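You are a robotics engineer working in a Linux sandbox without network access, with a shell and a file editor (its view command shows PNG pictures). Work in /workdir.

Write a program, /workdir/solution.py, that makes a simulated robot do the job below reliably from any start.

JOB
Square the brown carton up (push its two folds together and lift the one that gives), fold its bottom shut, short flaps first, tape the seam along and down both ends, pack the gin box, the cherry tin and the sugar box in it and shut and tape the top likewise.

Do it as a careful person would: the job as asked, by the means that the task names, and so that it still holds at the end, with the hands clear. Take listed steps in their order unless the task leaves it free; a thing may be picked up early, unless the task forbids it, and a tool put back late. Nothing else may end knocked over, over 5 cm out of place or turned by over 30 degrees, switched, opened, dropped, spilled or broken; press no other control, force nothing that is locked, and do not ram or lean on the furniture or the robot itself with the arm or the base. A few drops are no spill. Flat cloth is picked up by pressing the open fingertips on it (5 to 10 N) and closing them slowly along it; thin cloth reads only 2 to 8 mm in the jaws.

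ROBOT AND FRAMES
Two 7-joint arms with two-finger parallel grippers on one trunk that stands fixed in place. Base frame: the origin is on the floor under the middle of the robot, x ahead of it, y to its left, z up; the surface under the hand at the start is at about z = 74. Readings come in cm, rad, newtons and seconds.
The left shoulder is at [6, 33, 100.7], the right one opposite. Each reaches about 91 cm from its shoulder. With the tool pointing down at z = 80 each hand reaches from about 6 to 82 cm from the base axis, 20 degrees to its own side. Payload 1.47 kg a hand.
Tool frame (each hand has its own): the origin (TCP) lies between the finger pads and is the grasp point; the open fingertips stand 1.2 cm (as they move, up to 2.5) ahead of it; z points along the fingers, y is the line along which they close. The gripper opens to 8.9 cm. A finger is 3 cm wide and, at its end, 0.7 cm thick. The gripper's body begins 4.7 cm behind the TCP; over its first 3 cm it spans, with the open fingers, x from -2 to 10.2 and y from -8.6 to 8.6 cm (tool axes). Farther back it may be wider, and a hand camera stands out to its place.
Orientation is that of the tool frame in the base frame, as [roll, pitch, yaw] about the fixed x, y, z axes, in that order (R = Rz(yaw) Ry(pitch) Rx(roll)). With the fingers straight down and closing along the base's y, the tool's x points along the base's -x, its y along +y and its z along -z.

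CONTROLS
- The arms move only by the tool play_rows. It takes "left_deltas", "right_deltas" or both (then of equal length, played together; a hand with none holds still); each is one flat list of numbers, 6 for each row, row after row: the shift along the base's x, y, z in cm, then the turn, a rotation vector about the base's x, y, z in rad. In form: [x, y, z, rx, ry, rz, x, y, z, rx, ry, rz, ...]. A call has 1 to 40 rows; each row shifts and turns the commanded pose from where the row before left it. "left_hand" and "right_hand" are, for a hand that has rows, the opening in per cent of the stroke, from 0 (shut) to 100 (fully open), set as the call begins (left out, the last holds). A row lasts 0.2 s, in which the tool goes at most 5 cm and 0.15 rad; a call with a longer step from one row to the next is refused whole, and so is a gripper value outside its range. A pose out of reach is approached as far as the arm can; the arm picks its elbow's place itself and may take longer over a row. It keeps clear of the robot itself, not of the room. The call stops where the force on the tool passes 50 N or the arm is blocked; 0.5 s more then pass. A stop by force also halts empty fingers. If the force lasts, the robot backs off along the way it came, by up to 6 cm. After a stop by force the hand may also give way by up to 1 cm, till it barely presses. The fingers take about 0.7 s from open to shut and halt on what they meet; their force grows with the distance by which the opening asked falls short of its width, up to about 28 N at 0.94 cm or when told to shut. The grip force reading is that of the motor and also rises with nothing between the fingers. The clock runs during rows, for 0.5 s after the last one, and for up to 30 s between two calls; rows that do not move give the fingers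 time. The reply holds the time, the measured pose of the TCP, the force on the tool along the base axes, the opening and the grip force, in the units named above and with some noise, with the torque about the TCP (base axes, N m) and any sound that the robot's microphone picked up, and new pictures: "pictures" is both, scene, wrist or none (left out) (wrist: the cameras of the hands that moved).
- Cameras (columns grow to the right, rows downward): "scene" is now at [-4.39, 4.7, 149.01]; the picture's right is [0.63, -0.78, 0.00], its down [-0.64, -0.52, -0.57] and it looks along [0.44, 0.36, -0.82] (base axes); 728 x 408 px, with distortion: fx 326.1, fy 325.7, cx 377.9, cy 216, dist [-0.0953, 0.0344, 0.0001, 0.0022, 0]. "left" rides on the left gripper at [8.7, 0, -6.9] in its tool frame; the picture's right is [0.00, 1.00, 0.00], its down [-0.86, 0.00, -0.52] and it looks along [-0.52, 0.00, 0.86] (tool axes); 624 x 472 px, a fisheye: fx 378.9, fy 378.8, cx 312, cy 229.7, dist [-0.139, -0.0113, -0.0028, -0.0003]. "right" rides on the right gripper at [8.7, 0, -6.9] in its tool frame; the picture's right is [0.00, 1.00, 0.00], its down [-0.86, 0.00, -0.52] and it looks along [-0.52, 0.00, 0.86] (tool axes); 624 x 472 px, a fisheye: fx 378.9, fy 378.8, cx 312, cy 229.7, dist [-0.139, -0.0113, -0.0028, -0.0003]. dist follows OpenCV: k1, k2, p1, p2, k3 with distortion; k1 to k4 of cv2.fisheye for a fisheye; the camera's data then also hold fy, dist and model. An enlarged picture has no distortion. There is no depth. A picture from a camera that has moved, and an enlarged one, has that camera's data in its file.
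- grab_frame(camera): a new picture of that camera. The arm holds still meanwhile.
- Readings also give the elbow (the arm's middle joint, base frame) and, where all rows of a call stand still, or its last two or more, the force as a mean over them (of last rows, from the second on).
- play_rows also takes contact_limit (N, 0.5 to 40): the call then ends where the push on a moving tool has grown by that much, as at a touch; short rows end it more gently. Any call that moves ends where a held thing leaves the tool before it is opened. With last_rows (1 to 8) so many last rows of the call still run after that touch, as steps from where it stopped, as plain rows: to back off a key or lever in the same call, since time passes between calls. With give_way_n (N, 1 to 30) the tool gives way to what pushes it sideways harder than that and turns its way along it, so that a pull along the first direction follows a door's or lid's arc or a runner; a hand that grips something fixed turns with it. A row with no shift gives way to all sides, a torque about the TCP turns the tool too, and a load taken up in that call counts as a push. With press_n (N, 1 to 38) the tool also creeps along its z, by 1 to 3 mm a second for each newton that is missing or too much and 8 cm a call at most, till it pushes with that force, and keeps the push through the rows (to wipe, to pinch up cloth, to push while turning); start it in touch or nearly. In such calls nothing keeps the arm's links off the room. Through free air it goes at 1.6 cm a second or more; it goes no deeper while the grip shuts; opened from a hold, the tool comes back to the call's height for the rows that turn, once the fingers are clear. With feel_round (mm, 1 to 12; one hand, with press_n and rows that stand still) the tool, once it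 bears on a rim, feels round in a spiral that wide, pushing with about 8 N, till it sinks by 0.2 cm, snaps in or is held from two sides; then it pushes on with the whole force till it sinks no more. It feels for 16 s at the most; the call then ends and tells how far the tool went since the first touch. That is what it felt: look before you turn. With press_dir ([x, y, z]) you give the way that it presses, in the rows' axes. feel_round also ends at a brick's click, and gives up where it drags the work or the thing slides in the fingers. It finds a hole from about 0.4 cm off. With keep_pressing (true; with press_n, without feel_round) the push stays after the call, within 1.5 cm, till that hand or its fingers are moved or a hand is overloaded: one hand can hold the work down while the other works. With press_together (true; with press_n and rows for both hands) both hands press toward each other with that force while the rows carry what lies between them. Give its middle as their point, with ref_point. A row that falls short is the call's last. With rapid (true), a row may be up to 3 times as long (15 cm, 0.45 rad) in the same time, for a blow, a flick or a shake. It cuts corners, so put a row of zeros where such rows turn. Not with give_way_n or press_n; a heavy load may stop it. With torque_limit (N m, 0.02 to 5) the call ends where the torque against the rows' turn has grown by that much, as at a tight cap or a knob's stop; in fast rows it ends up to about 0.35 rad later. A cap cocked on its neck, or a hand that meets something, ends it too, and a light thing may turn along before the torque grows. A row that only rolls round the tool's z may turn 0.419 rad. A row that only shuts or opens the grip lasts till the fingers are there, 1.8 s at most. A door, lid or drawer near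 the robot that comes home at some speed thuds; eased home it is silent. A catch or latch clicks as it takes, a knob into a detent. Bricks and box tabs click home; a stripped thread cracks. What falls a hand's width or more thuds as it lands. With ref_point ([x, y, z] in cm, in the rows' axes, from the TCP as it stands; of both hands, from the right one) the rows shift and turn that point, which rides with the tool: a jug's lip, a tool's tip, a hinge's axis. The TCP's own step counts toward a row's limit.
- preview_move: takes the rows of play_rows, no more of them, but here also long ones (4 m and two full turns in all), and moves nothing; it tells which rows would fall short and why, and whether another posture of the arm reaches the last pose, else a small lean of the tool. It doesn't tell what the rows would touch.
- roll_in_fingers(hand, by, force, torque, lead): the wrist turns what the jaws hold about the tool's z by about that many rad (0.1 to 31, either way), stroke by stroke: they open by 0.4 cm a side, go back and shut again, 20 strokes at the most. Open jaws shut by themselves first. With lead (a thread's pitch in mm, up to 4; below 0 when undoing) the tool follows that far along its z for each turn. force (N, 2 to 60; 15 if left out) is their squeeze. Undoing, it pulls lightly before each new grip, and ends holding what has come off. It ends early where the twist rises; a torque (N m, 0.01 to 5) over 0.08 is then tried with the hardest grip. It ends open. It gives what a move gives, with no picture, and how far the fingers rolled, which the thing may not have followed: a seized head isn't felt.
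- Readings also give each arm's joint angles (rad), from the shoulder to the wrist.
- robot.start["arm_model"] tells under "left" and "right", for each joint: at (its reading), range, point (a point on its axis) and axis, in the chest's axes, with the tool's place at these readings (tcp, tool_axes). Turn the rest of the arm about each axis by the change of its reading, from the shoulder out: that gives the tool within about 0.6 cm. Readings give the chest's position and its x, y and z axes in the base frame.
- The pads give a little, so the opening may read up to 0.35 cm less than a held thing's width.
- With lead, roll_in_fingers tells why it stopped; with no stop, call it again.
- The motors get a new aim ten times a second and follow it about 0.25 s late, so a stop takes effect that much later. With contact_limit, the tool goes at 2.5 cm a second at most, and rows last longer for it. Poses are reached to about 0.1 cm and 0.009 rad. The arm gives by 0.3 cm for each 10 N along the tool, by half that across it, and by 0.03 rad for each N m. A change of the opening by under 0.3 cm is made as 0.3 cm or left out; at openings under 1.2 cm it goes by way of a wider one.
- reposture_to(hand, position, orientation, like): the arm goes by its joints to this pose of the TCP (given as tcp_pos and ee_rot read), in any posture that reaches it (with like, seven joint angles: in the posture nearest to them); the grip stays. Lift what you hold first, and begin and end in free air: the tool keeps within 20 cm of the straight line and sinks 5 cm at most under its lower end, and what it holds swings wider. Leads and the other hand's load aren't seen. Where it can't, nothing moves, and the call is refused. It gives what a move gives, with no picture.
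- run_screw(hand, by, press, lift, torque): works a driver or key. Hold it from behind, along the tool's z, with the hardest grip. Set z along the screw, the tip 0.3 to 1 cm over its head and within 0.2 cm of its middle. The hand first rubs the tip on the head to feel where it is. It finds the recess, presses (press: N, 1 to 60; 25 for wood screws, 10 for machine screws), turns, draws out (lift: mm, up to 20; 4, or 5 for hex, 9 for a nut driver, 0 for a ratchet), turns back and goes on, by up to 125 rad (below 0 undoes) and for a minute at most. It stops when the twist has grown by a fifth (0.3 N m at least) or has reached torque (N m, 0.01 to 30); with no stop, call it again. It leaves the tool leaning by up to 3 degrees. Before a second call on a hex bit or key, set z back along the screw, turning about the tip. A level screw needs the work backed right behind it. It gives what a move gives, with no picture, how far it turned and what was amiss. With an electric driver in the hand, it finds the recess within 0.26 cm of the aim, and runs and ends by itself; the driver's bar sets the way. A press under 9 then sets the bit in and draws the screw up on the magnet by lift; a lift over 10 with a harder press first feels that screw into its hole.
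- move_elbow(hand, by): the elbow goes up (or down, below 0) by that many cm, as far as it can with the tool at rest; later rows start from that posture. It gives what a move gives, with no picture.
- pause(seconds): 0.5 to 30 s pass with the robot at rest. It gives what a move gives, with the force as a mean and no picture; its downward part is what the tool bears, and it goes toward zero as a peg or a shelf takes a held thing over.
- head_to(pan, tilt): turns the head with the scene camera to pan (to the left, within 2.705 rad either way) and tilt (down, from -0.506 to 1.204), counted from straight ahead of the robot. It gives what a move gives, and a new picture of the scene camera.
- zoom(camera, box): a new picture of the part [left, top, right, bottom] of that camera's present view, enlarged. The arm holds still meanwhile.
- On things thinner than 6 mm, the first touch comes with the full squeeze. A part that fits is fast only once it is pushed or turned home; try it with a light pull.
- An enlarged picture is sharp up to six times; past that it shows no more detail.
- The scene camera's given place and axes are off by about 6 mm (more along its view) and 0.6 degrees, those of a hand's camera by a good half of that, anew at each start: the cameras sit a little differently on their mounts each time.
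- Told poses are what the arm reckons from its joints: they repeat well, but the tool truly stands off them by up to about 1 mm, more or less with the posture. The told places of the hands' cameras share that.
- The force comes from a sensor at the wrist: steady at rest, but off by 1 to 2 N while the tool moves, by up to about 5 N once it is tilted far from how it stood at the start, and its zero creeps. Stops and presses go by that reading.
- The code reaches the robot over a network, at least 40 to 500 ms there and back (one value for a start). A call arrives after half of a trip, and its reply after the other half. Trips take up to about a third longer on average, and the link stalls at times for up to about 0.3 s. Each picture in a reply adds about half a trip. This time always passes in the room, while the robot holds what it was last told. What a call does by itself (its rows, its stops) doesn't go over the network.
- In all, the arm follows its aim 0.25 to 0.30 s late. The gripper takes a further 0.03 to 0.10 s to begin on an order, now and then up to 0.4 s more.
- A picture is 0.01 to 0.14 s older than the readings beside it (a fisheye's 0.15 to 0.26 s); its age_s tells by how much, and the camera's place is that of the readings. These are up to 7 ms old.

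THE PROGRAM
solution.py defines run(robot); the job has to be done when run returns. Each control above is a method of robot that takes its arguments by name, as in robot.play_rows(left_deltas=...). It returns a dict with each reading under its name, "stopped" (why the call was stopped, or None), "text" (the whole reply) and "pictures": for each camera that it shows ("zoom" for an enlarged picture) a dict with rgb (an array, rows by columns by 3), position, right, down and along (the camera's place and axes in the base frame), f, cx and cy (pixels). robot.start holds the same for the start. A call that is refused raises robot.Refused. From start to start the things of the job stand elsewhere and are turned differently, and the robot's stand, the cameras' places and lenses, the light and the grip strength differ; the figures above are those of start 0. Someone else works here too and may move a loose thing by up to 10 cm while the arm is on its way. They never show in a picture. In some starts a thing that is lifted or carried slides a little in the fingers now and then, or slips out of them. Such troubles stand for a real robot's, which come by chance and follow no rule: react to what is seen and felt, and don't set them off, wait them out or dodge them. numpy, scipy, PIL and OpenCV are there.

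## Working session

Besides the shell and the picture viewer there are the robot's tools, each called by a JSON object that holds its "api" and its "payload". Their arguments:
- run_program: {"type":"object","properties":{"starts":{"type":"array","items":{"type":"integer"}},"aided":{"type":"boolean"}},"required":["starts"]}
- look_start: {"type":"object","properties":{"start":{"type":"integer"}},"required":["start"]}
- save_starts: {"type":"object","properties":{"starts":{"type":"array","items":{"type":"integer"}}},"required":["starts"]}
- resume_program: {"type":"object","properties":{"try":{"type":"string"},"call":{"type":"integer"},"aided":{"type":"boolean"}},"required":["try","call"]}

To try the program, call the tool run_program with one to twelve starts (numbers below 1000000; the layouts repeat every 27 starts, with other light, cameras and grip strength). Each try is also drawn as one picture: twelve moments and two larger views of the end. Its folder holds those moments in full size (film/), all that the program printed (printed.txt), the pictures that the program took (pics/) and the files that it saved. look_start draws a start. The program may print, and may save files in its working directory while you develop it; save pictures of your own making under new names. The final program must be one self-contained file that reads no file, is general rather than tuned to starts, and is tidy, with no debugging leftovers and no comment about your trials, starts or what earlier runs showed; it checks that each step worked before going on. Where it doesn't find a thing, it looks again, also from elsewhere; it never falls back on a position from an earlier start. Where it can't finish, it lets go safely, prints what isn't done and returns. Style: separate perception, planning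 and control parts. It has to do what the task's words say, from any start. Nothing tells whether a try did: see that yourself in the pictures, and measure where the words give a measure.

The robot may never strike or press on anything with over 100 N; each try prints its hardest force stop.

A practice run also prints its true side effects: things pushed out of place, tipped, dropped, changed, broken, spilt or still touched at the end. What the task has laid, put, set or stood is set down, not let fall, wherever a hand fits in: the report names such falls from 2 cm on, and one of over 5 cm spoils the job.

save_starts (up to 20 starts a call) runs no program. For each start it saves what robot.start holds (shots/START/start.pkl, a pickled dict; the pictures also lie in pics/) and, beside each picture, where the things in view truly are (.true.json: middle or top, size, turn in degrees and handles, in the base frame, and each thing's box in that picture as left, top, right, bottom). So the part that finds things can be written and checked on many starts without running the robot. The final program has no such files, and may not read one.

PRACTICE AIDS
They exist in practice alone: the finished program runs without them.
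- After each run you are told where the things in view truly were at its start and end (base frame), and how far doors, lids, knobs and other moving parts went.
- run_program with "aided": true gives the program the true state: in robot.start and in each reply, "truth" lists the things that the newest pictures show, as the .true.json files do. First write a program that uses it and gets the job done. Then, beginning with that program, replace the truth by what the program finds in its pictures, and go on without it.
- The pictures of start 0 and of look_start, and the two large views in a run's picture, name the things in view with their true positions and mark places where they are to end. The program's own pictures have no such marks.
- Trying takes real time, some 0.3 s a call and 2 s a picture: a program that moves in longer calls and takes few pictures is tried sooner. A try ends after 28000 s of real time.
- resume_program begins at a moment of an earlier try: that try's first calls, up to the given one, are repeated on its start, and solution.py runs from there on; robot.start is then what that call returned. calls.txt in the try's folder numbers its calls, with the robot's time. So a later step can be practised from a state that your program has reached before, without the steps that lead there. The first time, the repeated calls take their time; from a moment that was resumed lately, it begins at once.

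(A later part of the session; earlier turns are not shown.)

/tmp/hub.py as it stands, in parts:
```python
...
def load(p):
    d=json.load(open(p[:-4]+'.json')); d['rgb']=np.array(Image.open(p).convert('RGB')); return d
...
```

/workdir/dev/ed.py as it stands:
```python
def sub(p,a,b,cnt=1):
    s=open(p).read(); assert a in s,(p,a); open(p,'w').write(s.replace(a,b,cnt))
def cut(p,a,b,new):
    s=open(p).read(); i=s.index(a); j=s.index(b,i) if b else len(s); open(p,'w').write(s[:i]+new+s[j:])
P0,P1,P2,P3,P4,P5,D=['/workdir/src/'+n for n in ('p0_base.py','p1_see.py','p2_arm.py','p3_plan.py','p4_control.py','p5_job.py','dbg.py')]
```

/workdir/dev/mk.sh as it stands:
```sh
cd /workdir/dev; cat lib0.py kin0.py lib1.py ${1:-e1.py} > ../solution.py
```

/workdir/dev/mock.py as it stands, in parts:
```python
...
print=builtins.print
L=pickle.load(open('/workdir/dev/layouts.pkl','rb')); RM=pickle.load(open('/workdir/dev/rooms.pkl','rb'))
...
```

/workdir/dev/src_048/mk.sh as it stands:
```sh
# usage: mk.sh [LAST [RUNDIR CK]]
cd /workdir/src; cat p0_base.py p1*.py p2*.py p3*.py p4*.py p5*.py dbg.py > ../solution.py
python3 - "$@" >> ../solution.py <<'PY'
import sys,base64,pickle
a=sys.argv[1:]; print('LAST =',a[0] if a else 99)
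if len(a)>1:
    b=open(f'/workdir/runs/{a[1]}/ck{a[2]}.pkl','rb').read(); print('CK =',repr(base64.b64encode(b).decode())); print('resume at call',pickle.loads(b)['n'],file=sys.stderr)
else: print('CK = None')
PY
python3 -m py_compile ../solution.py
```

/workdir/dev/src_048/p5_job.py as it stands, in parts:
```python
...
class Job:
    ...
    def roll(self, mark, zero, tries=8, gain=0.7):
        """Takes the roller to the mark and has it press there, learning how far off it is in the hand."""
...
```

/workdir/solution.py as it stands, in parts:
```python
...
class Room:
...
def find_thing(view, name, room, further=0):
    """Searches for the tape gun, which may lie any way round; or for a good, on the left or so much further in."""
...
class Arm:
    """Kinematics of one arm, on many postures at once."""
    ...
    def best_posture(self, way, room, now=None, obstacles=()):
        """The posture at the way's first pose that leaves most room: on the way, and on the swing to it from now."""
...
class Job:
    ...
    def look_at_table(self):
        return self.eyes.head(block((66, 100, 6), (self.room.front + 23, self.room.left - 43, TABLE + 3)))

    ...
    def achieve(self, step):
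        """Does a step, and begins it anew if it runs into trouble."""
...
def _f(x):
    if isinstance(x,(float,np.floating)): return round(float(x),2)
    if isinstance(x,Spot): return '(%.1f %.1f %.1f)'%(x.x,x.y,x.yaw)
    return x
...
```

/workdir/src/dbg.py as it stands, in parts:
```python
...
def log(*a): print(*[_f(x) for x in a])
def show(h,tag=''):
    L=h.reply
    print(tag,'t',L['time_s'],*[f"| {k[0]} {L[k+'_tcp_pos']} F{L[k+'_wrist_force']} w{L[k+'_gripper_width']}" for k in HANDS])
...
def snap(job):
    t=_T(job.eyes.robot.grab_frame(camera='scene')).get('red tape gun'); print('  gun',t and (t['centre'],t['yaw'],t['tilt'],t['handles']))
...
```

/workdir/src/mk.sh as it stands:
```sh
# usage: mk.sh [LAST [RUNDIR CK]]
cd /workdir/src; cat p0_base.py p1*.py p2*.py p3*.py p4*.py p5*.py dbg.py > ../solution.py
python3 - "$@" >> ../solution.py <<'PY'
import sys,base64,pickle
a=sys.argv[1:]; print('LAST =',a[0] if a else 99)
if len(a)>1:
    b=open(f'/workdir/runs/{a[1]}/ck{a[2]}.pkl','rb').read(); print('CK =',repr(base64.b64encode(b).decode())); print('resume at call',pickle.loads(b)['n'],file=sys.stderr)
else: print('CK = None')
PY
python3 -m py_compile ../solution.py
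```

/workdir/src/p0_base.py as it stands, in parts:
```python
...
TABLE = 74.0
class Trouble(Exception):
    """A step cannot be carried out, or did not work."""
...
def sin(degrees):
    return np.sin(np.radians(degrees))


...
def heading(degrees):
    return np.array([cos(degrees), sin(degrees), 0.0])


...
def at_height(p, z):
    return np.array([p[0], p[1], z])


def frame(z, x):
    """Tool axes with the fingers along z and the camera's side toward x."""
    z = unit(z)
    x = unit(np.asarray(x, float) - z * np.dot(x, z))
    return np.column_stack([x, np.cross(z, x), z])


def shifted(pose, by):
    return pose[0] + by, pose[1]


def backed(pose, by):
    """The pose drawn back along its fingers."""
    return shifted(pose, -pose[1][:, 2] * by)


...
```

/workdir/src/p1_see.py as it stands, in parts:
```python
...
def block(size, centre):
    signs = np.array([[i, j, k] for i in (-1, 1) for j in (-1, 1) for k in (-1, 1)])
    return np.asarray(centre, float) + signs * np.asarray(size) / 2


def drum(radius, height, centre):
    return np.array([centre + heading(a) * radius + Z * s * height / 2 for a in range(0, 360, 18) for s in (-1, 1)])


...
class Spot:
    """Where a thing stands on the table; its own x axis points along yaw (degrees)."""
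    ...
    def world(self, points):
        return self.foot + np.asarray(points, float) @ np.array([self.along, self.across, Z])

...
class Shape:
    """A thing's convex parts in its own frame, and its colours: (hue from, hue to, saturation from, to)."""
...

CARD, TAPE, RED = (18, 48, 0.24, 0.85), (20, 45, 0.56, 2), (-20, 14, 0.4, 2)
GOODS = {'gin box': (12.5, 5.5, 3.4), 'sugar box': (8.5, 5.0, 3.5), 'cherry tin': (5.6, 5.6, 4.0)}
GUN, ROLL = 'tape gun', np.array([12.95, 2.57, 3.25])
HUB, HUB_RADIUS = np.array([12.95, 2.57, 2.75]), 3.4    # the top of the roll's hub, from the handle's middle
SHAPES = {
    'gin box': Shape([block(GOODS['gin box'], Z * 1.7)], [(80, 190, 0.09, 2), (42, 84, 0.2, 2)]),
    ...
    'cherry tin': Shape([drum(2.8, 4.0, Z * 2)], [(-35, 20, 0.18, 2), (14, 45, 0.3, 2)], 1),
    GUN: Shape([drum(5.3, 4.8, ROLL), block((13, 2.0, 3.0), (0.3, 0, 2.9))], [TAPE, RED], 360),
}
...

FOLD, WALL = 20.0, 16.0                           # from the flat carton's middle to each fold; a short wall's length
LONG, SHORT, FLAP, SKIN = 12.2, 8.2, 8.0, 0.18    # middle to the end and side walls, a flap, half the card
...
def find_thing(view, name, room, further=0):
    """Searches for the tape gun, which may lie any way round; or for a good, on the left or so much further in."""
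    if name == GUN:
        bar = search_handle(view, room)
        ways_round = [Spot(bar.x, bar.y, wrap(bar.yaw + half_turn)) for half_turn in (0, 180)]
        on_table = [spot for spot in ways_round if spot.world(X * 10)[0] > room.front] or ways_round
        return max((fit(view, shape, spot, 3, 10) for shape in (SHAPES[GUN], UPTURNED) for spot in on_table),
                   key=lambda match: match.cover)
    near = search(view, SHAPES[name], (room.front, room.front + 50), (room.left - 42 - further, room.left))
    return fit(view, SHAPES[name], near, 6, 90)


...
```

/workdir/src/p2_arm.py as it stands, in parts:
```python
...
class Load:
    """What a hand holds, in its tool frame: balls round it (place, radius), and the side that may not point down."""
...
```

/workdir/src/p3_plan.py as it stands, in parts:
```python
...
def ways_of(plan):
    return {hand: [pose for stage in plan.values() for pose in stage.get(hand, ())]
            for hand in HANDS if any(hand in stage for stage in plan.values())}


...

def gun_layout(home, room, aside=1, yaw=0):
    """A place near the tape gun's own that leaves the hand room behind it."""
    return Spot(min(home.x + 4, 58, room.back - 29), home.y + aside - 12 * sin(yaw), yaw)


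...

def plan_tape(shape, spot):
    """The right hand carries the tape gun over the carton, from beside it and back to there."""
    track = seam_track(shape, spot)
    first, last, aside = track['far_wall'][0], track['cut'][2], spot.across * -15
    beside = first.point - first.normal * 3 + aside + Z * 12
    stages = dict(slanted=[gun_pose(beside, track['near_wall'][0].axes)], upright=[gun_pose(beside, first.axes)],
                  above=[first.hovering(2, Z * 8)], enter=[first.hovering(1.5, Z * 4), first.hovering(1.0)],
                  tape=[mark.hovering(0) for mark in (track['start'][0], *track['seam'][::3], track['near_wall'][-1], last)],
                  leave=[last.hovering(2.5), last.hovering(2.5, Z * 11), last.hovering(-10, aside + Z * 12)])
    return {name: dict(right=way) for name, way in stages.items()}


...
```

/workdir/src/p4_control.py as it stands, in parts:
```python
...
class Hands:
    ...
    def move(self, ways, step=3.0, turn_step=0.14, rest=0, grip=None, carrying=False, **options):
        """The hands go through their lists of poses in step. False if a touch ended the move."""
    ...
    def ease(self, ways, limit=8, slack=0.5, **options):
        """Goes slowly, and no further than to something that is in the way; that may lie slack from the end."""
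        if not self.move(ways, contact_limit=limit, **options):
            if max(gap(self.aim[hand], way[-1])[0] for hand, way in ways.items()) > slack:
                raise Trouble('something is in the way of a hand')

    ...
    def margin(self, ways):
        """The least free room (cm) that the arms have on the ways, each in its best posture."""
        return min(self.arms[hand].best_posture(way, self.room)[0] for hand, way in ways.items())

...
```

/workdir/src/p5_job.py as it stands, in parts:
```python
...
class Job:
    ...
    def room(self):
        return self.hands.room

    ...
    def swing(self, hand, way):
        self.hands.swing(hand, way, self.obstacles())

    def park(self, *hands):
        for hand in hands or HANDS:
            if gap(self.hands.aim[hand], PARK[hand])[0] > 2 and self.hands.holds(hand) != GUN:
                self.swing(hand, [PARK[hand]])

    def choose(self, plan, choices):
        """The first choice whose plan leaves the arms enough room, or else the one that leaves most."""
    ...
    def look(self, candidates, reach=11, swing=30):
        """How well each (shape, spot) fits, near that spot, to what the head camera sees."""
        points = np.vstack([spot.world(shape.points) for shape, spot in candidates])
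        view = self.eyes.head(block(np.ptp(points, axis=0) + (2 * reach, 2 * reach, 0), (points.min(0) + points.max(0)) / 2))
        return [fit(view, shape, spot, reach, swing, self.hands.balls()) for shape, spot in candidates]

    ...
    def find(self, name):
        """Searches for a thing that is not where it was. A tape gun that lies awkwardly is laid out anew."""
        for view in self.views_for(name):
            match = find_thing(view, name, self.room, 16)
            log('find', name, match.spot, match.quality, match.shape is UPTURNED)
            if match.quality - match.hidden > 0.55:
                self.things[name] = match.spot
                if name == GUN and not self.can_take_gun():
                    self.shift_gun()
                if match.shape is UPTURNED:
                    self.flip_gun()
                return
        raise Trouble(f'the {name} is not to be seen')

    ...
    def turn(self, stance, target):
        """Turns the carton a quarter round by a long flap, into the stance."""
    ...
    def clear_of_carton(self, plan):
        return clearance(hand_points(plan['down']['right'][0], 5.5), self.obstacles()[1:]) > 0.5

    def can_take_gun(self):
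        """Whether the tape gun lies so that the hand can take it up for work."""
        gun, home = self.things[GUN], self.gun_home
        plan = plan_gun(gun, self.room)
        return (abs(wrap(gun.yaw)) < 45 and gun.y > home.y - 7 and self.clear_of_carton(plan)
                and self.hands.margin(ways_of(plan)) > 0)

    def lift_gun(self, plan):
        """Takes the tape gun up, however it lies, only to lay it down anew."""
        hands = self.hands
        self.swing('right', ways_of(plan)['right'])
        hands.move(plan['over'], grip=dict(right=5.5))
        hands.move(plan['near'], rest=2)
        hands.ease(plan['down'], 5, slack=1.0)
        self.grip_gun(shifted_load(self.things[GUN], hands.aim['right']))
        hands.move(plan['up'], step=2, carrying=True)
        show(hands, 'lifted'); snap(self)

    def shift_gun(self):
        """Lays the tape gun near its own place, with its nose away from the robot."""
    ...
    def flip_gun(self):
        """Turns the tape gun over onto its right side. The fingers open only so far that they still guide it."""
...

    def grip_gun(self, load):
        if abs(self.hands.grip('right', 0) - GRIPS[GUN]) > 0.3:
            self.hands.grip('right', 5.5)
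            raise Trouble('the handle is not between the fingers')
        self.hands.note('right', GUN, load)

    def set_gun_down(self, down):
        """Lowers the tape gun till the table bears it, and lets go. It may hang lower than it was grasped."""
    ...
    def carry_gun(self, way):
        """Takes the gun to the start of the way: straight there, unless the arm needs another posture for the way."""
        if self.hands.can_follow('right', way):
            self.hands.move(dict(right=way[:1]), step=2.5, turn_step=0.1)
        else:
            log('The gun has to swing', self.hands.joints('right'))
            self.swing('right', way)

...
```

{"api": "run_program", "payload": {"starts": [4,7], "aided": true}}

```text
start 4: the program ran to its end; ended at 241 s after 127 calls; force stops 0; side effects: kit taper on the floor; lin caddy was pushed out of place; picture: runs/064_start4/film.png
truly, at the start (base frame, cm): brown carton middle [60.7, 13.1, 74.2], turned -116.0 degrees; gin box middle [64.6, 34.8, 75.7], turned 17.0 degrees; brown carton inside top [56.7, 15.1, 82.3], turned -116.0 degrees; cherry tin middle [65.5, 46.1, 76.0], turned 95.0 degrees; sugar box middle [44.1, 42.2, 75.7], turned 45.0 degrees; brown carton back bottom flap middle [45.5, 2.7, 75.1], turned to 0.0 degrees (shut 90.0, open 0.0); brown carton right bottom flap middle [44.1, -1.1, 74.5], turned to -0.0 degrees (shut 90.0, open 0.0); brown carton back wall middle [53.7, -1.3, 75.1], turned to 178.0 degrees (shut 90.0, open 0.0); brown carton back top flap middle [61.9, -5.2, 75.1], turned to 0.0 degrees (shut 90.0, open 0.0); brown carton front bottom flap middle [52.5, 17.1, 74.2], turned to 0.0 degrees (shut 90.0, open 0.0); brown carton left bottom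 flap middle [54.6, 20.6, 74.8], turned to 0.0 degrees (shut 90.0, open 0.0); brown carton left wall middle [62.4, 16.7, 74.8], turned to 2.0 degrees (shut 90.0, open 0.0); brown carton front top flap middle [68.9, 9.2, 74.2], turned to 0.0 degrees (shut 90.0, open 0.0); red tape gun middle [62.7, -20.4, 76.9], turned 10.0 degrees; brown carton left top flap middle [70.3, 12.9, 74.8], turned to 0.0 degrees (shut 90.0, open 0.0)
truly, at the end (base frame, cm): brown carton middle [50.1, -2.4, 87.1], turned 1.0 degrees; gin box middle [64.6, 34.8, 75.7], turned 17.0 degrees; brown carton inside top [50.0, 5.8, 91.6], turned 1.0 degrees; cherry tin middle [65.5, 46.1, 76.0], turned 95.0 degrees; sugar box middle [44.1, 42.2, 75.7], turned 45.0 degrees; brown carton front bottom flap middle [50.1, 0.6, 95.0], turned to 47.6 degrees (shut 90.0, open 0.0); brown carton left bottom flap middle [42.2, 5.5, 91.9], turned to 88.7 degrees (shut 90.0, open 0.0); brown carton left wall middle [38.1, 5.6, 87.1], turned to 87.6 degrees (shut 90.0, open 0.0); brown carton back bottom flap middle [50.6, 11.0, 95.0], turned to 47.4 degrees (shut 90.0, open 0.0); brown carton right bottom flap middle [58.4, 6.1, 91.9], turned to 88.7 degrees (shut 90.0, open 0.0); brown carton front top flap middle [50.1, -2.4, 78.0], turned to -0.3 degrees (shut 90.0, open 0.0); brown carton left top flap middle [38.1, 5.6, 78.4], turned to -0.0 degrees (shut 90.0, open 0.0); brown carton back wall middle [50.5, 14.0, 87.1], turned to 92.4 degrees (shut 90.0, open 0.0); brown carton right wall middle [62.5, 6.0, 87.1], turned to 87.6 degrees (shut 90.0, open 0.0)
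truly, parts that move: brown carton back bottom flap turns from 90 (shut) to 0 (open) degrees: 0 at the start, 0 to 90.3 on the way, 47.4 at the end; brown carton right bottom flap turns from 90 (shut) to 0 (open) degrees: -0 at the start, -0 to 149.2 on the way, 88.7 at the end; brown carton back wall turns from 90 (shut) to 0 (open) degrees: 178 at the start, 45 to 178 on the way, 92.4 at the end; brown carton back top flap turns from 90 (shut) to 0 (open) degrees: 0 at the start, 0 to 0.5 on the way, 0.4 at the end; brown carton front bottom flap turns from 90 (shut) to 0 (open) degrees: 0 at the start, 0 to 90.3 on the way, 47.6 at the end; brown carton left bottom flap turns from 90 (shut) to 0 (open) degrees: 0 at the start, 0 to 150 on the way, 88.7 at the end; brown carton left wall turns from 90 (shut) to 0 (open) degrees: 2 at the start, 2 to 135 on the way, 87.6 at the end; brown carton front top flap turns from 90 (shut) to 0 (open) degrees: 0 at the start, -4.2 to 0.1 on the way, -0.3 at the end
TRUE MOVE 122 red tape gun [ 68.  -25.8  86.6] [ 53.5 -29.6  86.1] 19.0 139
TRUE MOVE 124 red tape gun [ 53.5 -29.6  86.1] [ 49.3 -31.9  90. ] -4.0 100
SOUND 127 heard: thud
FAILED exp
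END after 5 fold_long_flaps call 127 real 396

start 7: the program ran to its end; ended at 239 s after 126 calls; force stops 0; side effects: none; picture: runs/064_start7/film.png
truly, at the start (base frame, cm): gin box middle [80.5, 38.7, 75.7], turned 42.0 degrees; brown carton inside top [57.3, 11.0, 82.3], turned -90.0 degrees; cherry tin middle [67.5, 36.5, 76.0], turned 156.0 degrees; sugar box middle [49.1, 28.2, 75.7], turned 99.0 degrees; brown carton back bottom flap middle [52.7, -5.0, 75.1], turned to 0.0 degrees (shut 90.0, open 0.0); brown carton front bottom flap middle [52.7, 11.0, 74.2], turned to 0.0 degrees (shut 90.0, open 0.0); brown carton back wall middle [61.8, -5.0, 75.1], turned to 178.0 degrees (shut 90.0, open 0.0); brown carton left bottom flap middle [53.1, 15.0, 74.8], turned to 0.0 degrees (shut 90.0, open 0.0); brown carton left wall middle [61.8, 15.0, 74.8], turned to 2.0 degrees (shut 90.0, open 0.0); brown carton back top flap middle [70.9, -5.0, 75.1], turned to 0.0 degrees (shut 90.0, open 0.0); brown carton front top flap middle [70.9, 11.0, 74.2], turned to 0.0 degrees (shut 90.0, open 0.0); brown carton left top flap middle [70.5, 15.0, 74.8], turned to 0.0 degrees (shut 90.0, open 0.0)
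truly, at the end (base frame, cm): brown carton middle [53.2, -4.0, 87.1], turned -3.0 degrees; gin box middle [80.5, 38.7, 75.7], turned 42.0 degrees; brown carton inside top [53.6, 4.1, 91.6], turned -3.0 degrees; cherry tin middle [67.5, 36.5, 76.0], turned 156.0 degrees; sugar box middle [49.1, 28.2, 75.7], turned 99.0 degrees; brown carton front bottom flap middle [53.4, -1.1, 95.0], turned to 47.1 degrees (shut 90.0, open 0.0); brown carton left bottom flap middle [45.8, 4.4, 91.9], turned to 89.1 degrees (shut 90.0, open 0.0); brown carton left wall middle [41.8, 4.7, 87.1], turned to 87.6 degrees (shut 90.0, open 0.0); brown carton back bottom flap middle [54.5, 9.3, 95.0], turned to 47.6 degrees (shut 90.0, open 0.0); brown carton right bottom flap middle [62.1, 3.9, 91.9], turned to 89.3 degrees (shut 90.0, open 0.0); brown carton left top flap middle [41.8, 4.7, 78.4], turned to 0.0 degrees (shut 90.0, open 0.0); brown carton front top flap middle [53.2, -4.0, 78.0], turned to 0.6 degrees (shut 90.0, open 0.0); brown carton back wall middle [54.7, 12.3, 87.1], turned to 92.4 degrees (shut 90.0, open 0.0)
truly, parts that move: brown carton back bottom flap turns from 90 (shut) to 0 (open) degrees: 0 at the start, 0 to 90.3 on the way, 47.6 at the end; brown carton front bottom flap turns from 90 (shut) to 0 (open) degrees: 0 at the start, -0.1 to 89.9 on the way, 47.1 at the end; brown carton back wall turns from 90 (shut) to 0 (open) degrees: 178 at the start, 45 to 178 on the way, 92.4 at the end; brown carton left bottom flap turns from 90 (shut) to 0 (open) degrees: 0 at the start, 0 to 149.7 on the way, 89.1 at the end; brown carton left wall turns from 90 (shut) to 0 (open) degrees: 2 at the start, 2 to 135 on the way, 87.6 at the end; brown carton back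 top flap turns from 90 (shut) to 0 (open) degrees: 0 at the start, -0.1 to 0.6 on the way, 0.6 at the end; brown carton front top flap turns from 90 (shut) to 0 (open) degrees: 0 at the start, 0 to 0.8 on the way, 0.6 at the end; brown carton left top flap turns from 90 (shut) to 0 (open) degrees: 0 at the start, 0 to 0 on the way, 0 at the end
TRUE MOVE 121 red tape gun [ 73.5 -30.5  86.5] [ 57.6 -32.   85. ] 13.0 145
TRUE MOVE 123 red tape gun [ 57.6 -32.   85. ] [ 55.3 -33.4  90. ] -42.0 93
TRUE MOVE 124 red tape gun [ 55.3 -33.4  90. ] [ 55.5 -33.4  92.2] -38.0 94
SOUND 126 heard: thud
FAILED exp
END after 5 fold_long_flaps call 126 real 386
```

```bash
cd /workdir; for s in 4 7; do sed -n '/== flip/,$p' runs/064_start$s/log.txt | grep -v '^ *File\|^    \|TRUE MOVE\|^at t\|^$\|^Traceb' | sed -E 's/\| l \[2[23][^|]*\|/|/' | cut -c1-170; done
```

```text
== flip
choose [  1.7    1.7    1.7  -23.03]
flip (54.2 -23.7 10.5) (52.5 -28.5 16.0)
lifted t 214.4 | r [58.21, -22.98, 94.1] F[0.1, 0.3, -4.2] w2.2
  gun ([62.9, -20.3, 93.7], 10.0, 2, [[54.0, -23.7, 94.1]])
swung t 225.1 | r [63.11, -25.63, 94.12] F[0.0, 0.4, -4.0] w2.2
  gun ([67.9, -25.7, 91.7], 18.0, 133, [[60.1, -26.5, 97.1]])
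STOP stopped in row 2 (right hand): the force on the tool changed by as much as was asked; the commanded pose now lies on the row's line, as far along as the tool got
touch t 227.9 | r [63.11, -25.63, 89.83] F[0.4, 0.9, -2.6] w2.2
  gun ([67.9, -25.6, 87.4], 17.0, 133, [[60.1, -26.5, 92.8]])
open t 230.4 | r [63.1, -25.64, 89.87] F[0.2, 0.1, 0.1] w2.81
  gun ([68.0, -25.8, 86.6], 18.0, 136, [[60.5, -26.4, 92.5]])
back t 235.3 | r [47.93, -30.04, 88.88] F[10.7, 5.3, 40.0] w2.84
  gun ([53.5, -29.6, 86.1], 19.0, 139, [[45.6, -30.6, 91.2]])
STOP stopped in row 4 (right hand): the held thing left the tool; the commanded pose is now the measured one
  gun ([49.4, -31.8, 90.6], -6.0, 100, [[46.3, -30.2, 99.5]])
SOUND 127 heard: thud
<run_path>.Trouble: a move did not get to its end: stopped (right hand): the held thing left the tool; the commanded pose is now the measured one
FAILED exp
END after 5 fold_long_flaps call 127 real 396
== flip
choose [ 1.64  1.64  1.64 -3.44]
flip (57.6 -28.2 -1.7) (58.0 -31.4 8.0)
lifted t 212.5 | r [61.46, -28.4, 93.83] F[0.1, -0.1, -4.4] w2.21
  gun ([66.6, -26.7, 93.5], -2.0, 2, [[57.2, -28.1, 93.9]])
swung t 223.1 | r [68.84, -30.0, 94.03] F[-0.3, 0.6, -3.8] w2.21
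  gun ([73.5, -30.7, 91.4], 9.0, 132, [[65.7, -30.4, 96.9]])
STOP stopped in row 2 (right hand): the force on the tool changed by as much as was asked; the commanded pose now lies on the row's line, as far along as the tool got
touch t 226.1 | r [68.87, -29.97, 89.64] F[-0.3, 0.6, -2.2] w2.21
  gun ([73.5, -30.6, 87.1], 10.0, 133, [[65.7, -30.4, 92.5]])
open t 228.4 | r [68.88, -29.97, 89.65] F[-0.2, 0.5, 0.1] w2.88
  gun ([73.5, -30.5, 86.5], 12.0, 137, [[66.1, -30.4, 92.5]])
back t 233.2 | r [52.09, -32.21, 86.61] F[0.0, 0.4, 0.8] w2.85
  gun ([57.6, -32.0, 85.0], 13.0, 145, [[49.5, -32.1, 89.9]])
STOP stopped in row 4 (right hand): the held thing left the tool; the commanded pose is now the measured one
  gun ([55.5, -33.4, 92.2], -38.0, 94, [[53.5, -30.9, 101.1]])
SOUND 126 heard: thud
<run_path>.Trouble: a move did not get to its end: stopped (right hand): the held thing left the tool; the commanded pose is now the measured one
FAILED exp
END after 5 fold_long_flaps call 126 real 386
```

```bash
cd /workdir; sed -n 178,300p src/p1_see.py
```

```text
                parts.append(wall + end * hinge + reach * FLAP / 2
                             + block((2, FLAP, 2 * SKIN), np.zeros(3)) @ np.array([edge, reach, face]))
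        parts = [part @ stance.T for part in parts]
        self.height = -min(part[:, 2].min() for part in parts)
        super().__init__([part + Z * self.height for part in parts], [CARD])
        self.stance, self.flaps, self.other_flaps = stance, flaps, other_flaps
        self.half = np.abs(stance) @ (LONG, SHORT, LONG_HINGE)
        self.top = self.height + LONG_HINGE + SKIN    # of the shut flaps

    def middle(self, spot):
        return spot.foot + Z * self.height

    def with_flaps(self, flaps):
        return Carton(self.stance, flaps, self.other_flaps)


class Outline:
    """Compares a shape's outline with what one picture shows round a spot."""

    def __init__(self, view, shape, near, reach, hidden):
        points = shape.points
        self.shape, self.view, self.eye = shape, view, view.place
        self.middle = near.world((points.min(0) + points.max(0)) / 2)
        self.axes = frame(self.middle - self.eye, Y if abs(unit(self.middle - self.eye)[1]) < 0.8 else X)
        self.depth = np.linalg.norm(self.middle - self.eye)
        half = 0.62 * np.linalg.norm(np.ptp(points, axis=0)) + reach
        self.size = 280
        self.scale = self.size / 2 / half
        steps = (np.arange(self.size) - self.size / 2) / self.scale
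        self.grid = self.middle + steps[None, :, None] * self.axes[:, 0] + steps[:, None, None] * self.axes[:, 1]
        colours = view.colours(self.grid)
        self.like = shape.likeness(colours, view.grey)
        discs = np.zeros(self.like.shape, np.uint8)
        for centre, radius in zip(hidden.centres, hidden.radii) if hidden else ():
            depth = (centre - self.eye) @ self.axes[:, 2]
            if radius < depth < self.depth:
                cv2.circle(discs, tuple(self.pixels(centre).astype(int).tolist()),
                           int(radius * self.scale * self.depth / depth), 1, -1)
        self.hidden = ((discs > 0) & (self.like < 0)) | np.isnan(colours[..., 0])
        floor = view.at_level(self.grid, TABLE)[..., 0] < view.front - 1
        self.like[self.hidden | (floor & (self.like > 0))] = 0

    def pixels(self, points):
        p = (points - self.eye) @ self.axes
        return p[..., :2] / np.maximum(p[..., 2:], 1.0) * self.depth * self.scale + self.size / 2

    def mask(self, spot):
        mask = np.zeros(self.like.shape, np.uint8)
        for part in self.shape.parts:
            hull = cv2.convexHull((self.pixels(spot.world(part)) * 16).round().astype(np.int32))
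            cv2.fillConvexPoly(mask, hull, 255, cv2.LINE_AA, 4)
        return mask

    def score(self, spot):
        return float(self.mask(spot).ravel() @ self.like.ravel()) / 255 / self.scale ** 2

    def quality(self, spot):
        """The share of the outline's inside that has the thing's colour, less that of a rim round it."""
        mask = self.mask(spot) > 127
        rim = ndimage.binary_dilation(mask, iterations=max(2, int(self.scale))) & ~ndimage.binary_dilation(mask)
        seen = np.abs(self.like) > 0.3
        if (mask & seen).sum() < 0.3 * mask.sum() or not (rim & seen).any():
            return 0.0
        return float((self.like[mask & seen] > 0).mean() - 0.5 * (self.like[rim & seen] > 0).mean())

    def best_shift(self, spot, reach):
        """The spot moved, by up to reach, to where its outline holds most of the thing's colour."""
        mask = (self.mask(spot) / 255).astype(np.float32)
        sums = cv2.filter2D(self.like, -1, mask, anchor=(self.size // 2,) * 2, borderType=cv2.BORDER_CONSTANT)
        moves = (self.view.at_level(self.grid, self.middle[2]) - self.middle)[..., :2]
        sums[np.linalg.norm(moves, axis=-1) > reach] = -np.inf
        dx, dy = moves[np.unravel_index(np.argmax(sums), sums.shape)]
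        return Spot(spot.x + dx, spot.y + dy, spot.yaw)


@dataclass
class Match:
    shape: Shape
    spot: Spot
    quality: float    # 1 where the outline fits perfectly
    cover: float      # how much of the picture it explains
    hidden: float     # the share of the outline that is behind the arms or outside the picture
    kept: float       # the cover at the spot where the search began, as a share of that at this one


def fit(view, shape, near, reach, swing, hidden=None):
    """The spot within reach (cm) and swing (degrees) of near at which the shape explains the view best."""
    wide, swing = Outline(view, shape, near, reach, hidden), min(swing, shape.period / 2)
    spot = max((wide.best_shift(Spot(near.x, near.y, near.yaw + a), reach)
                for a in np.linspace(-swing, swing, 2 * int(swing / 9) + 1)), key=wide.score)
    for scale in (1.0, 0.3):
        outline, start = Outline(view, shape, spot, 2.0, hidden), np.array([spot.x, spot.y, spot.yaw])
        simplex = start + np.vstack([np.zeros(3), np.diag([1, 1, 5])]) * scale
        spot = Spot(*optimize.minimize(lambda v: -outline.score(Spot(*v)), start, method='Nelder-Mead',
                                       options=dict(initial_simplex=simplex, xatol=0.02, fatol=0.01)).x)
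    return Match(shape, spot, outline.quality(spot), outline.score(spot) / outline.depth ** 2,
                 np.average(outline.hidden, weights=outline.mask(spot) + 1e-6), wide.score(near) / max(wide.score(spot), 1))


def share_seen(view, name, spot, height):
    """The share of a good's top that shows its colours, if it stands at the spot, that high over the table."""
    length, width, tall = GOODS[name]
    top = plane(np.linspace(-0.35, 0.35, 12) * length, np.linspace(-0.35, 0.35, 12) * width, height + tall)
    colours = Shape([], SHAPES[name].colours[:1])
    return float((colours.likeness(view.colours(spot.world(top)), view.grey) > 0).mean())


def taped_share(view, shape, spot):
    """The shares of the seam, and of the near wall just under it, that are deeper in colour than the card beside."""
    def share(track):
        points = spot.world([[(along, across, z) for across in (-6, -5, 5, 6, -1, 0, 1)] for along, z in track])
        saturation = shades(view.colours(points), view.grey)[1]
        log('tape contrast', np.median(saturation[:, 4:], 1) - np.median(saturation[:, :4], 1))
        return float((np.median(saturation[:, 4:], 1) - np.median(saturation[:, :4], 1) > 0.08).mean())
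    return (share([(along, shape.top) for along in range(-11, 12, 2)]),
            share([(-LONG - SKIN, shape.top - depth) for depth in (1.5, 2.2, 2.9, 3.6)]))


def hub_offset(view, handle, axes):
    """How far off (cm) the red hub in the tape roll is seen, if the gun in the hand has this handle place and axes."""
    rims = np.array([[HUB + heading(angle) * (HUB_RADIUS + off) for angle in range(0, 360, 10)]
                     for off in (-0.9, -0.3, 0.3, 0.9)])
```

```bash
cd /workdir; cat > /tmp/e1.py <<'EOF'
exec(open('/workdir/dev/ed.py').read())
sub(P1,"CARD, TAPE, RED =",'''class Gun(Shape):
    """The tape gun in one of its stances: with its axes, and its handle's middle that high over the table."""

    def __init__(self, axes, height, parts):
        super().__init__([part @ axes.T + Z * height for part in parts], [TAPE, RED], 360)
        self.axes, self.height = axes, height


CARD, TAPE, RED =''')
cut(P1,"GUN, ROLL =","SHAPES = {",'''GUN, ROLL = 'tape gun', np.array([12.95, 2.57, 0.35])    # places on the gun count from its handle's middle
HUB, HUB_RADIUS = np.array([12.95, 2.57, 2.75]), 3.4     # the top of the roll's hub
GUN_PARTS = [drum(5.3, 4.8, ROLL), block((13, 2.0, 3.0), (0.3, 0, 0))]
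RIGHT_SIDE_UP = Gun(np.eye(3), 2.9, GUN_PARTS)
ON_EDGE = Gun(turn(Y, 48) @ turn(X, -90), 16.7, GUN_PARTS)    # standing on its roll and its roller
# On the gun's wrong side, a steel plate hides all but the handle and a segment of the roll.
UPTURNED = Gun(turn(X, 180), 2.8, [GUN_PARTS[0][GUN_PARTS[0][:, 1] > 3.3], block((11.6, 2.0, 3.0), (-0.4, 0, 0))])
''')
cut(P1,"    GUN: Shape([drum","FOLD, WALL =",'''    GUN: RIGHT_SIDE_UP,
}

''')
cut(P3,"def gun_layout(","def plan_tape(",'''def gun_layout(home, room, yaw=0):
    """A place near the tape gun's own that leaves the hand room behind it."""
    return Spot(min(home.x + 4, 58, room.back - 29), home.y + 1 - 12 * sin(yaw), yaw)


def plan_handle(stance, gun, side, pitch, camera):
    """The right hand takes hold of the tape gun close behind its head, or lets go of it: from its right side (1)
    or its wrong side (-1), pitched toward its nose, with the camera turned from the nose by so many degrees."""
    axes = turn(Z, gun.yaw) @ stance.axes @ np.diag([1, side, side])
    pose = (gun.world(Z * stance.height) + axes @ (np.interp(pitch, (0, 25), (3, 4)), 0, 0.2),
            axes @ turn(Y, -pitch) @ frame(-Z, heading(camera)))
    stages = dict(over=[shifted(backed(pose, 10), Z * 8), backed(pose, 10)], near=[backed(pose, 6)], down=[pose],
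                  up=[(at_height(pose[0], TABLE + 25), pose[1])])
    return {name: dict(right=way) for name, way in stages.items()}


def loose_load(stance, gun, pose):
    """The tape gun in the hand that has taken hold of it at the pose."""
    centres = [gun.world(Z * stance.height + stance.axes[:, 0] * along) for along in (13, 21)]
    return Load([((centre - pose[0]) @ pose[1], radius) for centre, radius in zip(centres, (7, 5))], -Z)


''')
cut(P5,"    def lift_gun(","    def grip_gun(",'''    def move_gun(self, stance, after, targets, holds):
        """Sets the tape gun down anew: from its stance into another, at one of the targets, by one of the holds."""
        hands, gun = self.hands, self.things[GUN]
        holds = [hold for hold in holds if self.clear_of_carton(plan_handle(stance, gun, *hold))] or holds
        hold = self.choose(lambda hold: plan_handle(stance, gun, *hold), holds)
        target = self.choose(lambda target: plan_handle(after, target, *hold), targets)
        take, lay = plan_handle(stance, gun, *hold), plan_handle(after, target, *hold)
        log('move gun', gun, target, hold)
        taking, laying = ways_of(take)['right'], lay['up']['right'] + ways_of(lay)['right'][::-1][1:]
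        self.swing('right', taking + laying if hands.margin(dict(right=taking + laying)) > 0 else taking)
        hands.move(take['over'], grip=dict(right=5.5))
        hands.move(take['near'], rest=2)
        hands.ease(take['down'], 4, slack=1.0)
        self.grip_gun(loose_load(stance, gun, hands.aim['right']))
        hands.move(take['up'], step=2, carrying=True)
        show(hands, 'lifted'); snap(self)
        self.carry_gun(laying)
        show(hands, 'swung'); snap(self)
        self.set_gun_down(lay['down'])
        snap(self)
        hands.move({'right': lay['over']['right'][::-1]})
        self.things[GUN] = target
        snap(self)

    def set_gun_right(self, stance):
        """Lays the tape gun so that the hand can take it up for work. An upturned one is stood on its edge,
        where the hand can change over to its right side."""
        layout = partial(gun_layout, self.gun_home, self.room)
        if not self.can_take_gun():
            side = -1 if stance is UPTURNED else 1
            self.move_gun(stance, stance, [layout()], [(side, 0, 0), (side, 0, 180), (side, 25, 0), (side, 45, 0)])
        if stance is UPTURNED:
            self.move_gun(UPTURNED, ON_EDGE, [layout(30), layout(15), layout(0)], [(-1, 45, 0)])
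            self.park()
            [match] = self.look([(ON_EDGE, self.things[GUN])], 4, 15)
            log('on edge', self.things[GUN], match.spot, match.quality)
            if match.quality < 0.5:
                raise Trouble('the tape gun has not stayed on its edge')
            self.things[GUN] = match.spot
            self.move_gun(ON_EDGE, RIGHT_SIDE_UP, [layout()], [(1, 45, 0)])

''')
sub(P5,'''                if name == GUN and not self.can_take_gun():
                    self.shift_gun()
                if match.shape is UPTURNED:
                    self.flip_gun()
''','''                if name == GUN:
                    self.set_gun_right(match.shape)
''')
EOF
python3 /tmp/e1.py; grep -n "ROLL\b" src/p*.py; grep -n "def search_handle" -A42 src/p1_see.py
```

```text
src/p1_see.py:139:GUN, ROLL = 'tape gun', np.array([12.95, 2.57, 0.35])    # places on the gun count from its handle's middle
src/p1_see.py:141:GUN_PARTS = [drum(5.3, 4.8, ROLL), block((13, 2.0, 3.0), (0.3, 0, 0))]
src/p2_arm.py:34:            roll, nose = (Spot(*spot.world(p)[:2], spot.yaw) for p in (ROLL, (16, -2.5, 0)))
377:def search_handle(view, room):
378-    """The middle and the line of the reddest bar on the table."""
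379-    xs, ys = np.arange(room.front - 12, room.front + 55, 0.5), np.arange(room.left - 100, room.left - 20, 0.5)
380-    red = np.nan_to_num(view.colours(plane(xs, ys, TABLE + 3)) / view.grey) @ (1, -2, 1)
381-    offsets, yaws, sums = plane(*[np.arange(-7, 7.1, 0.5)] * 2, 0), range(0, 180, 10), []
382-    for yaw in yaws:
383-        along, across = np.abs(offsets @ heading(yaw)), np.abs(offsets @ heading(yaw + 90))
384-        bar, sides = (along < 5.5) & (across < 1), (along < 5.5) & (across > 2.3) & (across < 3.5)
385-        sums.append(cv2.filter2D(red, -1, bar / bar.sum() - sides / sides.sum()))
386-    k, i, j = np.unravel_index(np.argmax(sums), np.shape(sums))
387-    return Spot(xs[i], ys[j], yaws[k])
388-
389-
390-def find_thing(view, name, room, further=0):
391-    """Searches for the tape gun, which may lie any way round; or for a good, on the left or so much further in."""
392-    if name == GUN:
393-        bar = search_handle(view, room)
394-        ways_round = [Spot(bar.x, bar.y, wrap(bar.yaw + half_turn)) for half_turn in (0, 180)]
395-        on_table = [spot for spot in ways_round if spot.world(X * 10)[0] > room.front] or ways_round
396-        return max((fit(view, shape, spot, 3, 10) for shape in (SHAPES[GUN], UPTURNED) for spot in on_table),
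397-                   key=lambda match: match.cover)
398-    near = search(view, SHAPES[name], (room.front, room.front + 50), (room.left - 42 - further, room.left))
399-    return fit(view, SHAPES[name], near, 6, 90)
400-
401-
402-def calibrate(sightings):
403-    """The cameras' mount errors, from (camera, view, thing, point) sightings of the same things."""
404-    cameras, things = ('scene',) + HANDS, sorted({s[2] for s in sightings})
405-    spread = np.array([[0.6] * 3 + [0.011] * 3] + [[0.3] * 3 + [0.006] * 3] * 2)
406-
407-    def misses(v):
408-        fixes, places = v[:18].reshape(3, 6) * spread, v[18:].reshape(-1, 2)
409-        out = []
410-        for camera, view, thing, point in sightings:
411-            fix = fixes[cameras.index(camera)]
412-            eye = view.place + view.mount @ fix[:3]
413-            ray = Rotation.from_rotvec(view.mount @ fix[3:]).apply(point - view.place)
414-            miss = ((eye + ray * (point[2] - eye[2]) / ray[2])[:2] - places[things.index(thing)]) / 0.15
415-            out.append(miss / (1 + miss @ miss / 4) ** 0.25)
416-        return np.concatenate(out + [v[:18]])
417-
418-    first = {thing: point[:2] for _, _, thing, point in sightings}
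419-    found = optimize.least_squares(misses, np.concatenate([np.zeros(18)] + [first[thing] for thing in things]))
```

```bash
cd /workdir; sed -i 's/up=\[(at_height(pose\[0\], TABLE + 25), pose\[1\])\]/up=[(at_height(pose[0], TABLE + 29), pose[1])]/' src/p3_plan.py; sh src/mk.sh; cat > /tmp/tl2.py <<'EOF'
import sys,pickle; a=sys.argv[1:]; sys.argv=['x']
exec(open('/workdir/dev/mock.py').read())
for n in (0,4,7,8,18,21,25):
    st=pickle.load(open(f'/workdir/shots/{n}/start.pkl','rb')); arm=Arm(st,'right'); room=Room(RM[n][0],RM[n][1],Spot(*RM[n][2])); home=Spot(**L[n][1][GUN])
    m=lambda *a: round(float(arm.best_posture(ways_of(plan_handle(*a))['right'],room)[0]))
    g=gun_layout(home,room)
    print(n,S._f(home),[[m(ON_EDGE,gun_layout(home,room,yaw),side,45,0) for yaw in (30,15,0)] for side in (-1,1)],m(UPTURNED,g,-1,45,0),[m(UPTURNED,g,-1,p,c) for p,c in ((0,0),(0,180),(25,0))],
      [[m(UPTURNED,Spot(*(home.world((12,0,0))-heading(yaw)*12+(-3,3,0))[:2],yaw),-1,p,c) for p,c in ((0,0),(0,180),(25,0))] for yaw in (90,180)])
EOF
python3 /tmp/tl2.py
cat > dev/exp_flip.py <<'EOF'
def EXP(job):
    job.park(); room,home=job.room,job.gun_home; layout=partial(gun_layout,home,room)
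    print('== flip'); job.move_gun(RIGHT_SIDE_UP,ON_EDGE,[layout(30)],[(1,45,0)]); job.park()
    [m]=job.look([(ON_EDGE,job.things[GUN])],4,15); log('on edge',job.things[GUN],m.spot,m.quality); job.things[GUN]=m.spot
    job.move_gun(ON_EDGE,UPTURNED,[layout()],[(-1,45,0)]); job.park()
    m=find_thing(job.look_at_table(),GUN,job.room,16); log('found',m.spot,m.quality,m.shape is UPTURNED); job.things[GUN]=m.spot
    job.move_gun(UPTURNED,UPTURNED,[Spot(room.front+29,home.y+2,-172)],[(-1,0,0),(-1,0,180)]); job.things[GUN]=job.gun_home
    print('== rescue'); job.achieve(job.return_gun); snap(job)
EOF
sh src/mk.sh 5; cat dev/exp_flip.py >> solution.py; python3 -m py_compile solution.py
```

```text
0 (44.7 -14.0 -10.9) [[8, 8, 7], [8, 8, 8]] 6 [8, 7, 7] [[8, 8, 8], [6, 8, -99]]
4 (53.4 -23.6 10.4) [[8, 7, 8], [7, 8, 6]] 3 [8, 6, 6] [[8, 8, 8], [6, 2, -99]]
7 (57.5 -28.0 -1.5) [[8, 8, 6], [7, 8, 8]] 3 [8, 5, 8] [[8, 8, 8], [-99, -99, -99]]
8 (59.1 -24.5 -9.1) [[8, 8, 6], [7, 8, 8]] 4 [8, 6, 8] [[7, 7, 8], [-99, -99, -99]]
18 (38.2 -9.7 -19.0) [[8, 7, 2], [8, 8, 8]] 7 [8, 8, 6] [[8, 8, 8], [8, 4, 5]]
21 (43.8 -22.0 15.1) [[8, 8, 6], [5, 8, 8]] 2 [8, 5, 5] [[8, 8, 8], [6, 8, -99]]
25 (62.0 -24.1 -4.3) [[8, 8, 6], [7, 8, 8]] 4 [8, 6, 8] [[7, 7, 7], [-99, -99, -99]]
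```

{"api": "run_program", "payload": {"starts": [4,18], "aided": true}}

```text
start 4: the program ran to its end; ended at 435 s after 214 calls; force stops 0; side effects: none; picture: runs/065_start4/film.png
truly, at the start (base frame, cm): brown carton middle [60.7, 13.1, 74.2], turned -116.0 degrees; gin box middle [64.6, 34.8, 75.7], turned 17.0 degrees; brown carton inside top [56.7, 15.1, 82.3], turned -116.0 degrees; cherry tin middle [65.5, 46.1, 76.0], turned 95.0 degrees; sugar box middle [44.1, 42.2, 75.7], turned 45.0 degrees; brown carton back bottom flap middle [45.5, 2.7, 75.1], turned to 0.0 degrees (shut 90.0, open 0.0); brown carton right bottom flap middle [44.1, -1.1, 74.5], turned to -0.0 degrees (shut 90.0, open 0.0); brown carton back wall middle [53.7, -1.3, 75.1], turned to 178.0 degrees (shut 90.0, open 0.0); brown carton back top flap middle [61.9, -5.2, 75.1], turned to 0.0 degrees (shut 90.0, open 0.0); brown carton front bottom flap middle [52.5, 17.1, 74.2], turned to 0.0 degrees (shut 90.0, open 0.0); brown carton left bottom flap middle [54.6, 20.6, 74.8], turned to 0.0 degrees (shut 90.0, open 0.0); brown carton left wall middle [62.4, 16.7, 74.8], turned to 2.0 degrees (shut 90.0, open 0.0); brown carton front top flap middle [68.9, 9.2, 74.2], turned to 0.0 degrees (shut 90.0, open 0.0); red tape gun middle [62.7, -20.4, 76.9], turned 10.0 degrees; brown carton left top flap middle [70.3, 12.9, 74.8], turned to 0.0 degrees (shut 90.0, open 0.0)
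truly, at the end (base frame, cm): brown carton middle [50.4, -2.3, 87.1], turned 1.0 degrees; gin box middle [64.6, 34.8, 75.7], turned 17.0 degrees; brown carton inside top [50.2, 5.9, 91.6], turned 1.0 degrees; cherry tin middle [65.5, 46.1, 76.0], turned 95.0 degrees; sugar box middle [44.1, 42.2, 75.7], turned 45.0 degrees; red tape gun middle [61.9, -21.1, 76.9], turned 0.0 degrees; brown carton front bottom flap middle [50.4, 0.7, 95.0], turned to 47.4 degrees (shut 90.0, open 0.0); brown carton front top flap middle [50.4, -2.3, 78.0], turned to -0.2 degrees (shut 90.0, open 0.0); brown carton left bottom flap middle [42.4, 5.5, 91.9], turned to 88.8 degrees (shut 90.0, open 0.0); brown carton right bottom flap middle [58.7, 6.2, 91.9], turned to 88.7 degrees (shut 90.0, open 0.0); brown carton left wall middle [38.4, 5.6, 87.1], turned to 87.6 degrees (shut 90.0, open 0.0); brown carton right wall middle [62.7, 6.2, 87.1], turned to 87.6 degrees (shut 90.0, open 0.0); brown carton left top flap middle [38.4, 5.6, 78.4], turned to 0.0 degrees (shut 90.0, open 0.0); brown carton back bottom flap middle [50.7, 11.1, 95.0], turned to 47.6 degrees (shut 90.0, open 0.0); bar caddy middle [67.4, -46.5, 76.9], turned -90.0 degrees; brown carton right top flap middle [62.7, 6.2, 78.4], turned to 0.1 degrees (shut 90.0, open 0.0)
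truly, parts that move: brown carton back bottom flap turns from 90 (shut) to 0 (open) degrees: 0 at the start, 0 to 90.1 on the way, 47.6 at the end; brown carton right bottom flap turns from 90 (shut) to 0 (open) degrees: -0 at the start, -0 to 149.2 on the way, 88.7 at the end; brown carton back wall turns from 90 (shut) to 0 (open) degrees: 178 at the start, 45 to 178 on the way, 92.4 at the end; brown carton back top flap turns from 90 (shut) to 0 (open) degrees: 0 at the start, 0 to 0.8 on the way, 0.5 at the end; brown carton front bottom flap turns from 90 (shut) to 0 (open) degrees: 0 at the start, -0.1 to 90.1 on the way, 47.4 at the end; brown carton left bottom flap turns from 90 (shut) to 0 (open) degrees: 0 at the start, 0 to 150.7 on the way, 88.8 at the end; brown carton left wall turns from 90 (shut) to 0 (open) degrees: 2 at the start, 2 to 135 on the way, 87.6 at the end; brown carton front top flap turns from 90 (shut) to 0 (open) degrees: 0 at the start, -4.2 to 0.1 on the way, -0.2 at the end
END after 5 fold_long_flaps call 214 real 639

start 18: the program ran to its end; ended at 533 s after 278 calls; force stops 0; side effects: none; picture: runs/065_start18/film.png
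truly, at the start (base frame, cm): brown carton middle [37.8, 24.4, 74.2], turned -92.0 degrees; gin box middle [58.6, 54.4, 75.7], turned 1.0 degrees; brown carton inside top [33.4, 24.6, 82.3], turned -92.0 degrees; cherry tin middle [39.1, 51.5, 76.0], turned -19.0 degrees; sugar box middle [28.7, 46.4, 75.7], turned 6.0 degrees; brown carton left bottom flap middle [29.3, 28.8, 74.8], turned to 0.0 degrees (shut 90.0, open 0.0); brown carton left wall middle [38.0, 28.4, 74.8], turned to 2.0 degrees (shut 90.0, open 0.0); brown carton left top flap middle [46.7, 28.0, 74.8], turned to 0.0 degrees (shut 90.0, open 0.0); brown carton front bottom flap middle [28.7, 24.8, 74.2], turned to 0.0 degrees (shut 90.0, open 0.0); brown carton back wall middle [37.2, 8.4, 75.1], turned to 178.0 degrees (shut 90.0, open 0.0); brown carton back top flap middle [46.3, 8.0, 75.1], turned to 0.0 degrees (shut 90.0, open 0.0); brown carton back bottom flap middle [28.0, 8.8, 75.1], turned to 0.0 degrees (shut 90.0, open 0.0); brown carton front top flap middle [46.9, 24.0, 74.2], turned to 0.0 degrees (shut 90.0, open 0.0); red tape gun middle [47.4, -10.4, 76.9], turned -19.0 degrees; leaflet middle [75.3, 16.8, 87.3], turned -89.0 degrees
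truly, at the end (base frame, cm): brown carton middle [45.5, 2.9, 87.1], turned -2.0 degrees; gin box middle [58.6, 54.4, 75.7], turned 1.0 degrees; brown carton inside top [45.8, 11.0, 91.6], turned -2.0 degrees; cherry tin middle [39.1, 51.5, 76.0], turned -19.0 degrees; sugar box middle [28.7, 46.4, 75.7], turned 6.0 degrees; red tape gun middle [47.6, -10.6, 76.9], turned -19.0 degrees; brown carton front top flap middle [45.5, 2.8, 78.0], turned to -0.2 degrees (shut 90.0, open 0.0); brown carton front bottom flap middle [45.6, 5.8, 95.0], turned to 47.3 degrees (shut 90.0, open 0.0); brown carton left bottom flap middle [38.0, 11.2, 91.9], turned to 89.2 degrees (shut 90.0, open 0.0); brown carton left wall middle [33.9, 11.5, 87.1], turned to 87.6 degrees (shut 90.0, open 0.0); brown carton left top flap middle [33.9, 11.5, 78.4], turned to 0.0 degrees (shut 90.0, open 0.0); brown carton right bottom flap middle [54.2, 10.9, 91.9], turned to 89.4 degrees (shut 90.0, open 0.0); brown carton right wall middle [58.3, 10.6, 87.1], turned to 87.6 degrees (shut 90.0, open 0.0); brown carton right top flap middle [58.3, 10.6, 78.4], turned to 0.0 degrees (shut 90.0, open 0.0); brown carton back bottom flap middle [46.6, 16.2, 95.0], turned to 47.5 degrees (shut 90.0, open 0.0); bar caddy middle [47.4, -36.5, 76.9], turned -90.0 degrees
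truly, parts that move: brown carton left bottom flap turns from 90 (shut) to 0 (open) degrees: 0 at the start, 0 to 150.5 on the way, 89.2 at the end; brown carton left wall turns from 90 (shut) to 0 (open) degrees: 2 at the start, 2 to 135 on the way, 87.6 at the end; brown carton left top flap turns from 90 (shut) to 0 (open) degrees: 0 at the start, 0 to 0 on the way, 0 at the end; brown carton front bottom flap turns from 90 (shut) to 0 (open) degrees: 0 at the start, 0 to 90 on the way, 47.3 at the end; brown carton back wall turns from 90 (shut) to 0 (open) degrees: 178 at the start, 45 to 178 on the way, 92.4 at the end; brown carton back top flap turns from 90 (shut) to 0 (open) degrees: 0 at the start, 0 to 0.7 on the way, 0.7 at the end; brown carton back bottom flap turns from 90 (shut) to 0 (open) degrees: 0 at the start, 0 to 90 on the way, 47.5 at the end; brown carton front top flap turns from 90 (shut) to 0 (open) degrees: 0 at the start, -0.2 to 0.5 on the way, -0.2 at the end
The gun has to swing [ 2.32 -0.75 -1.31  1.85 -0.73  1.53 -2.19]
Beginning a step anew: a move did not get to its end: stopped in row 11 (right hand): the held thing left the tool; the commanded pose is now the measured one.
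Beginning a step anew: the tape gun is not back in its place.
END after 5 fold_long_flaps call 278 real 783
```

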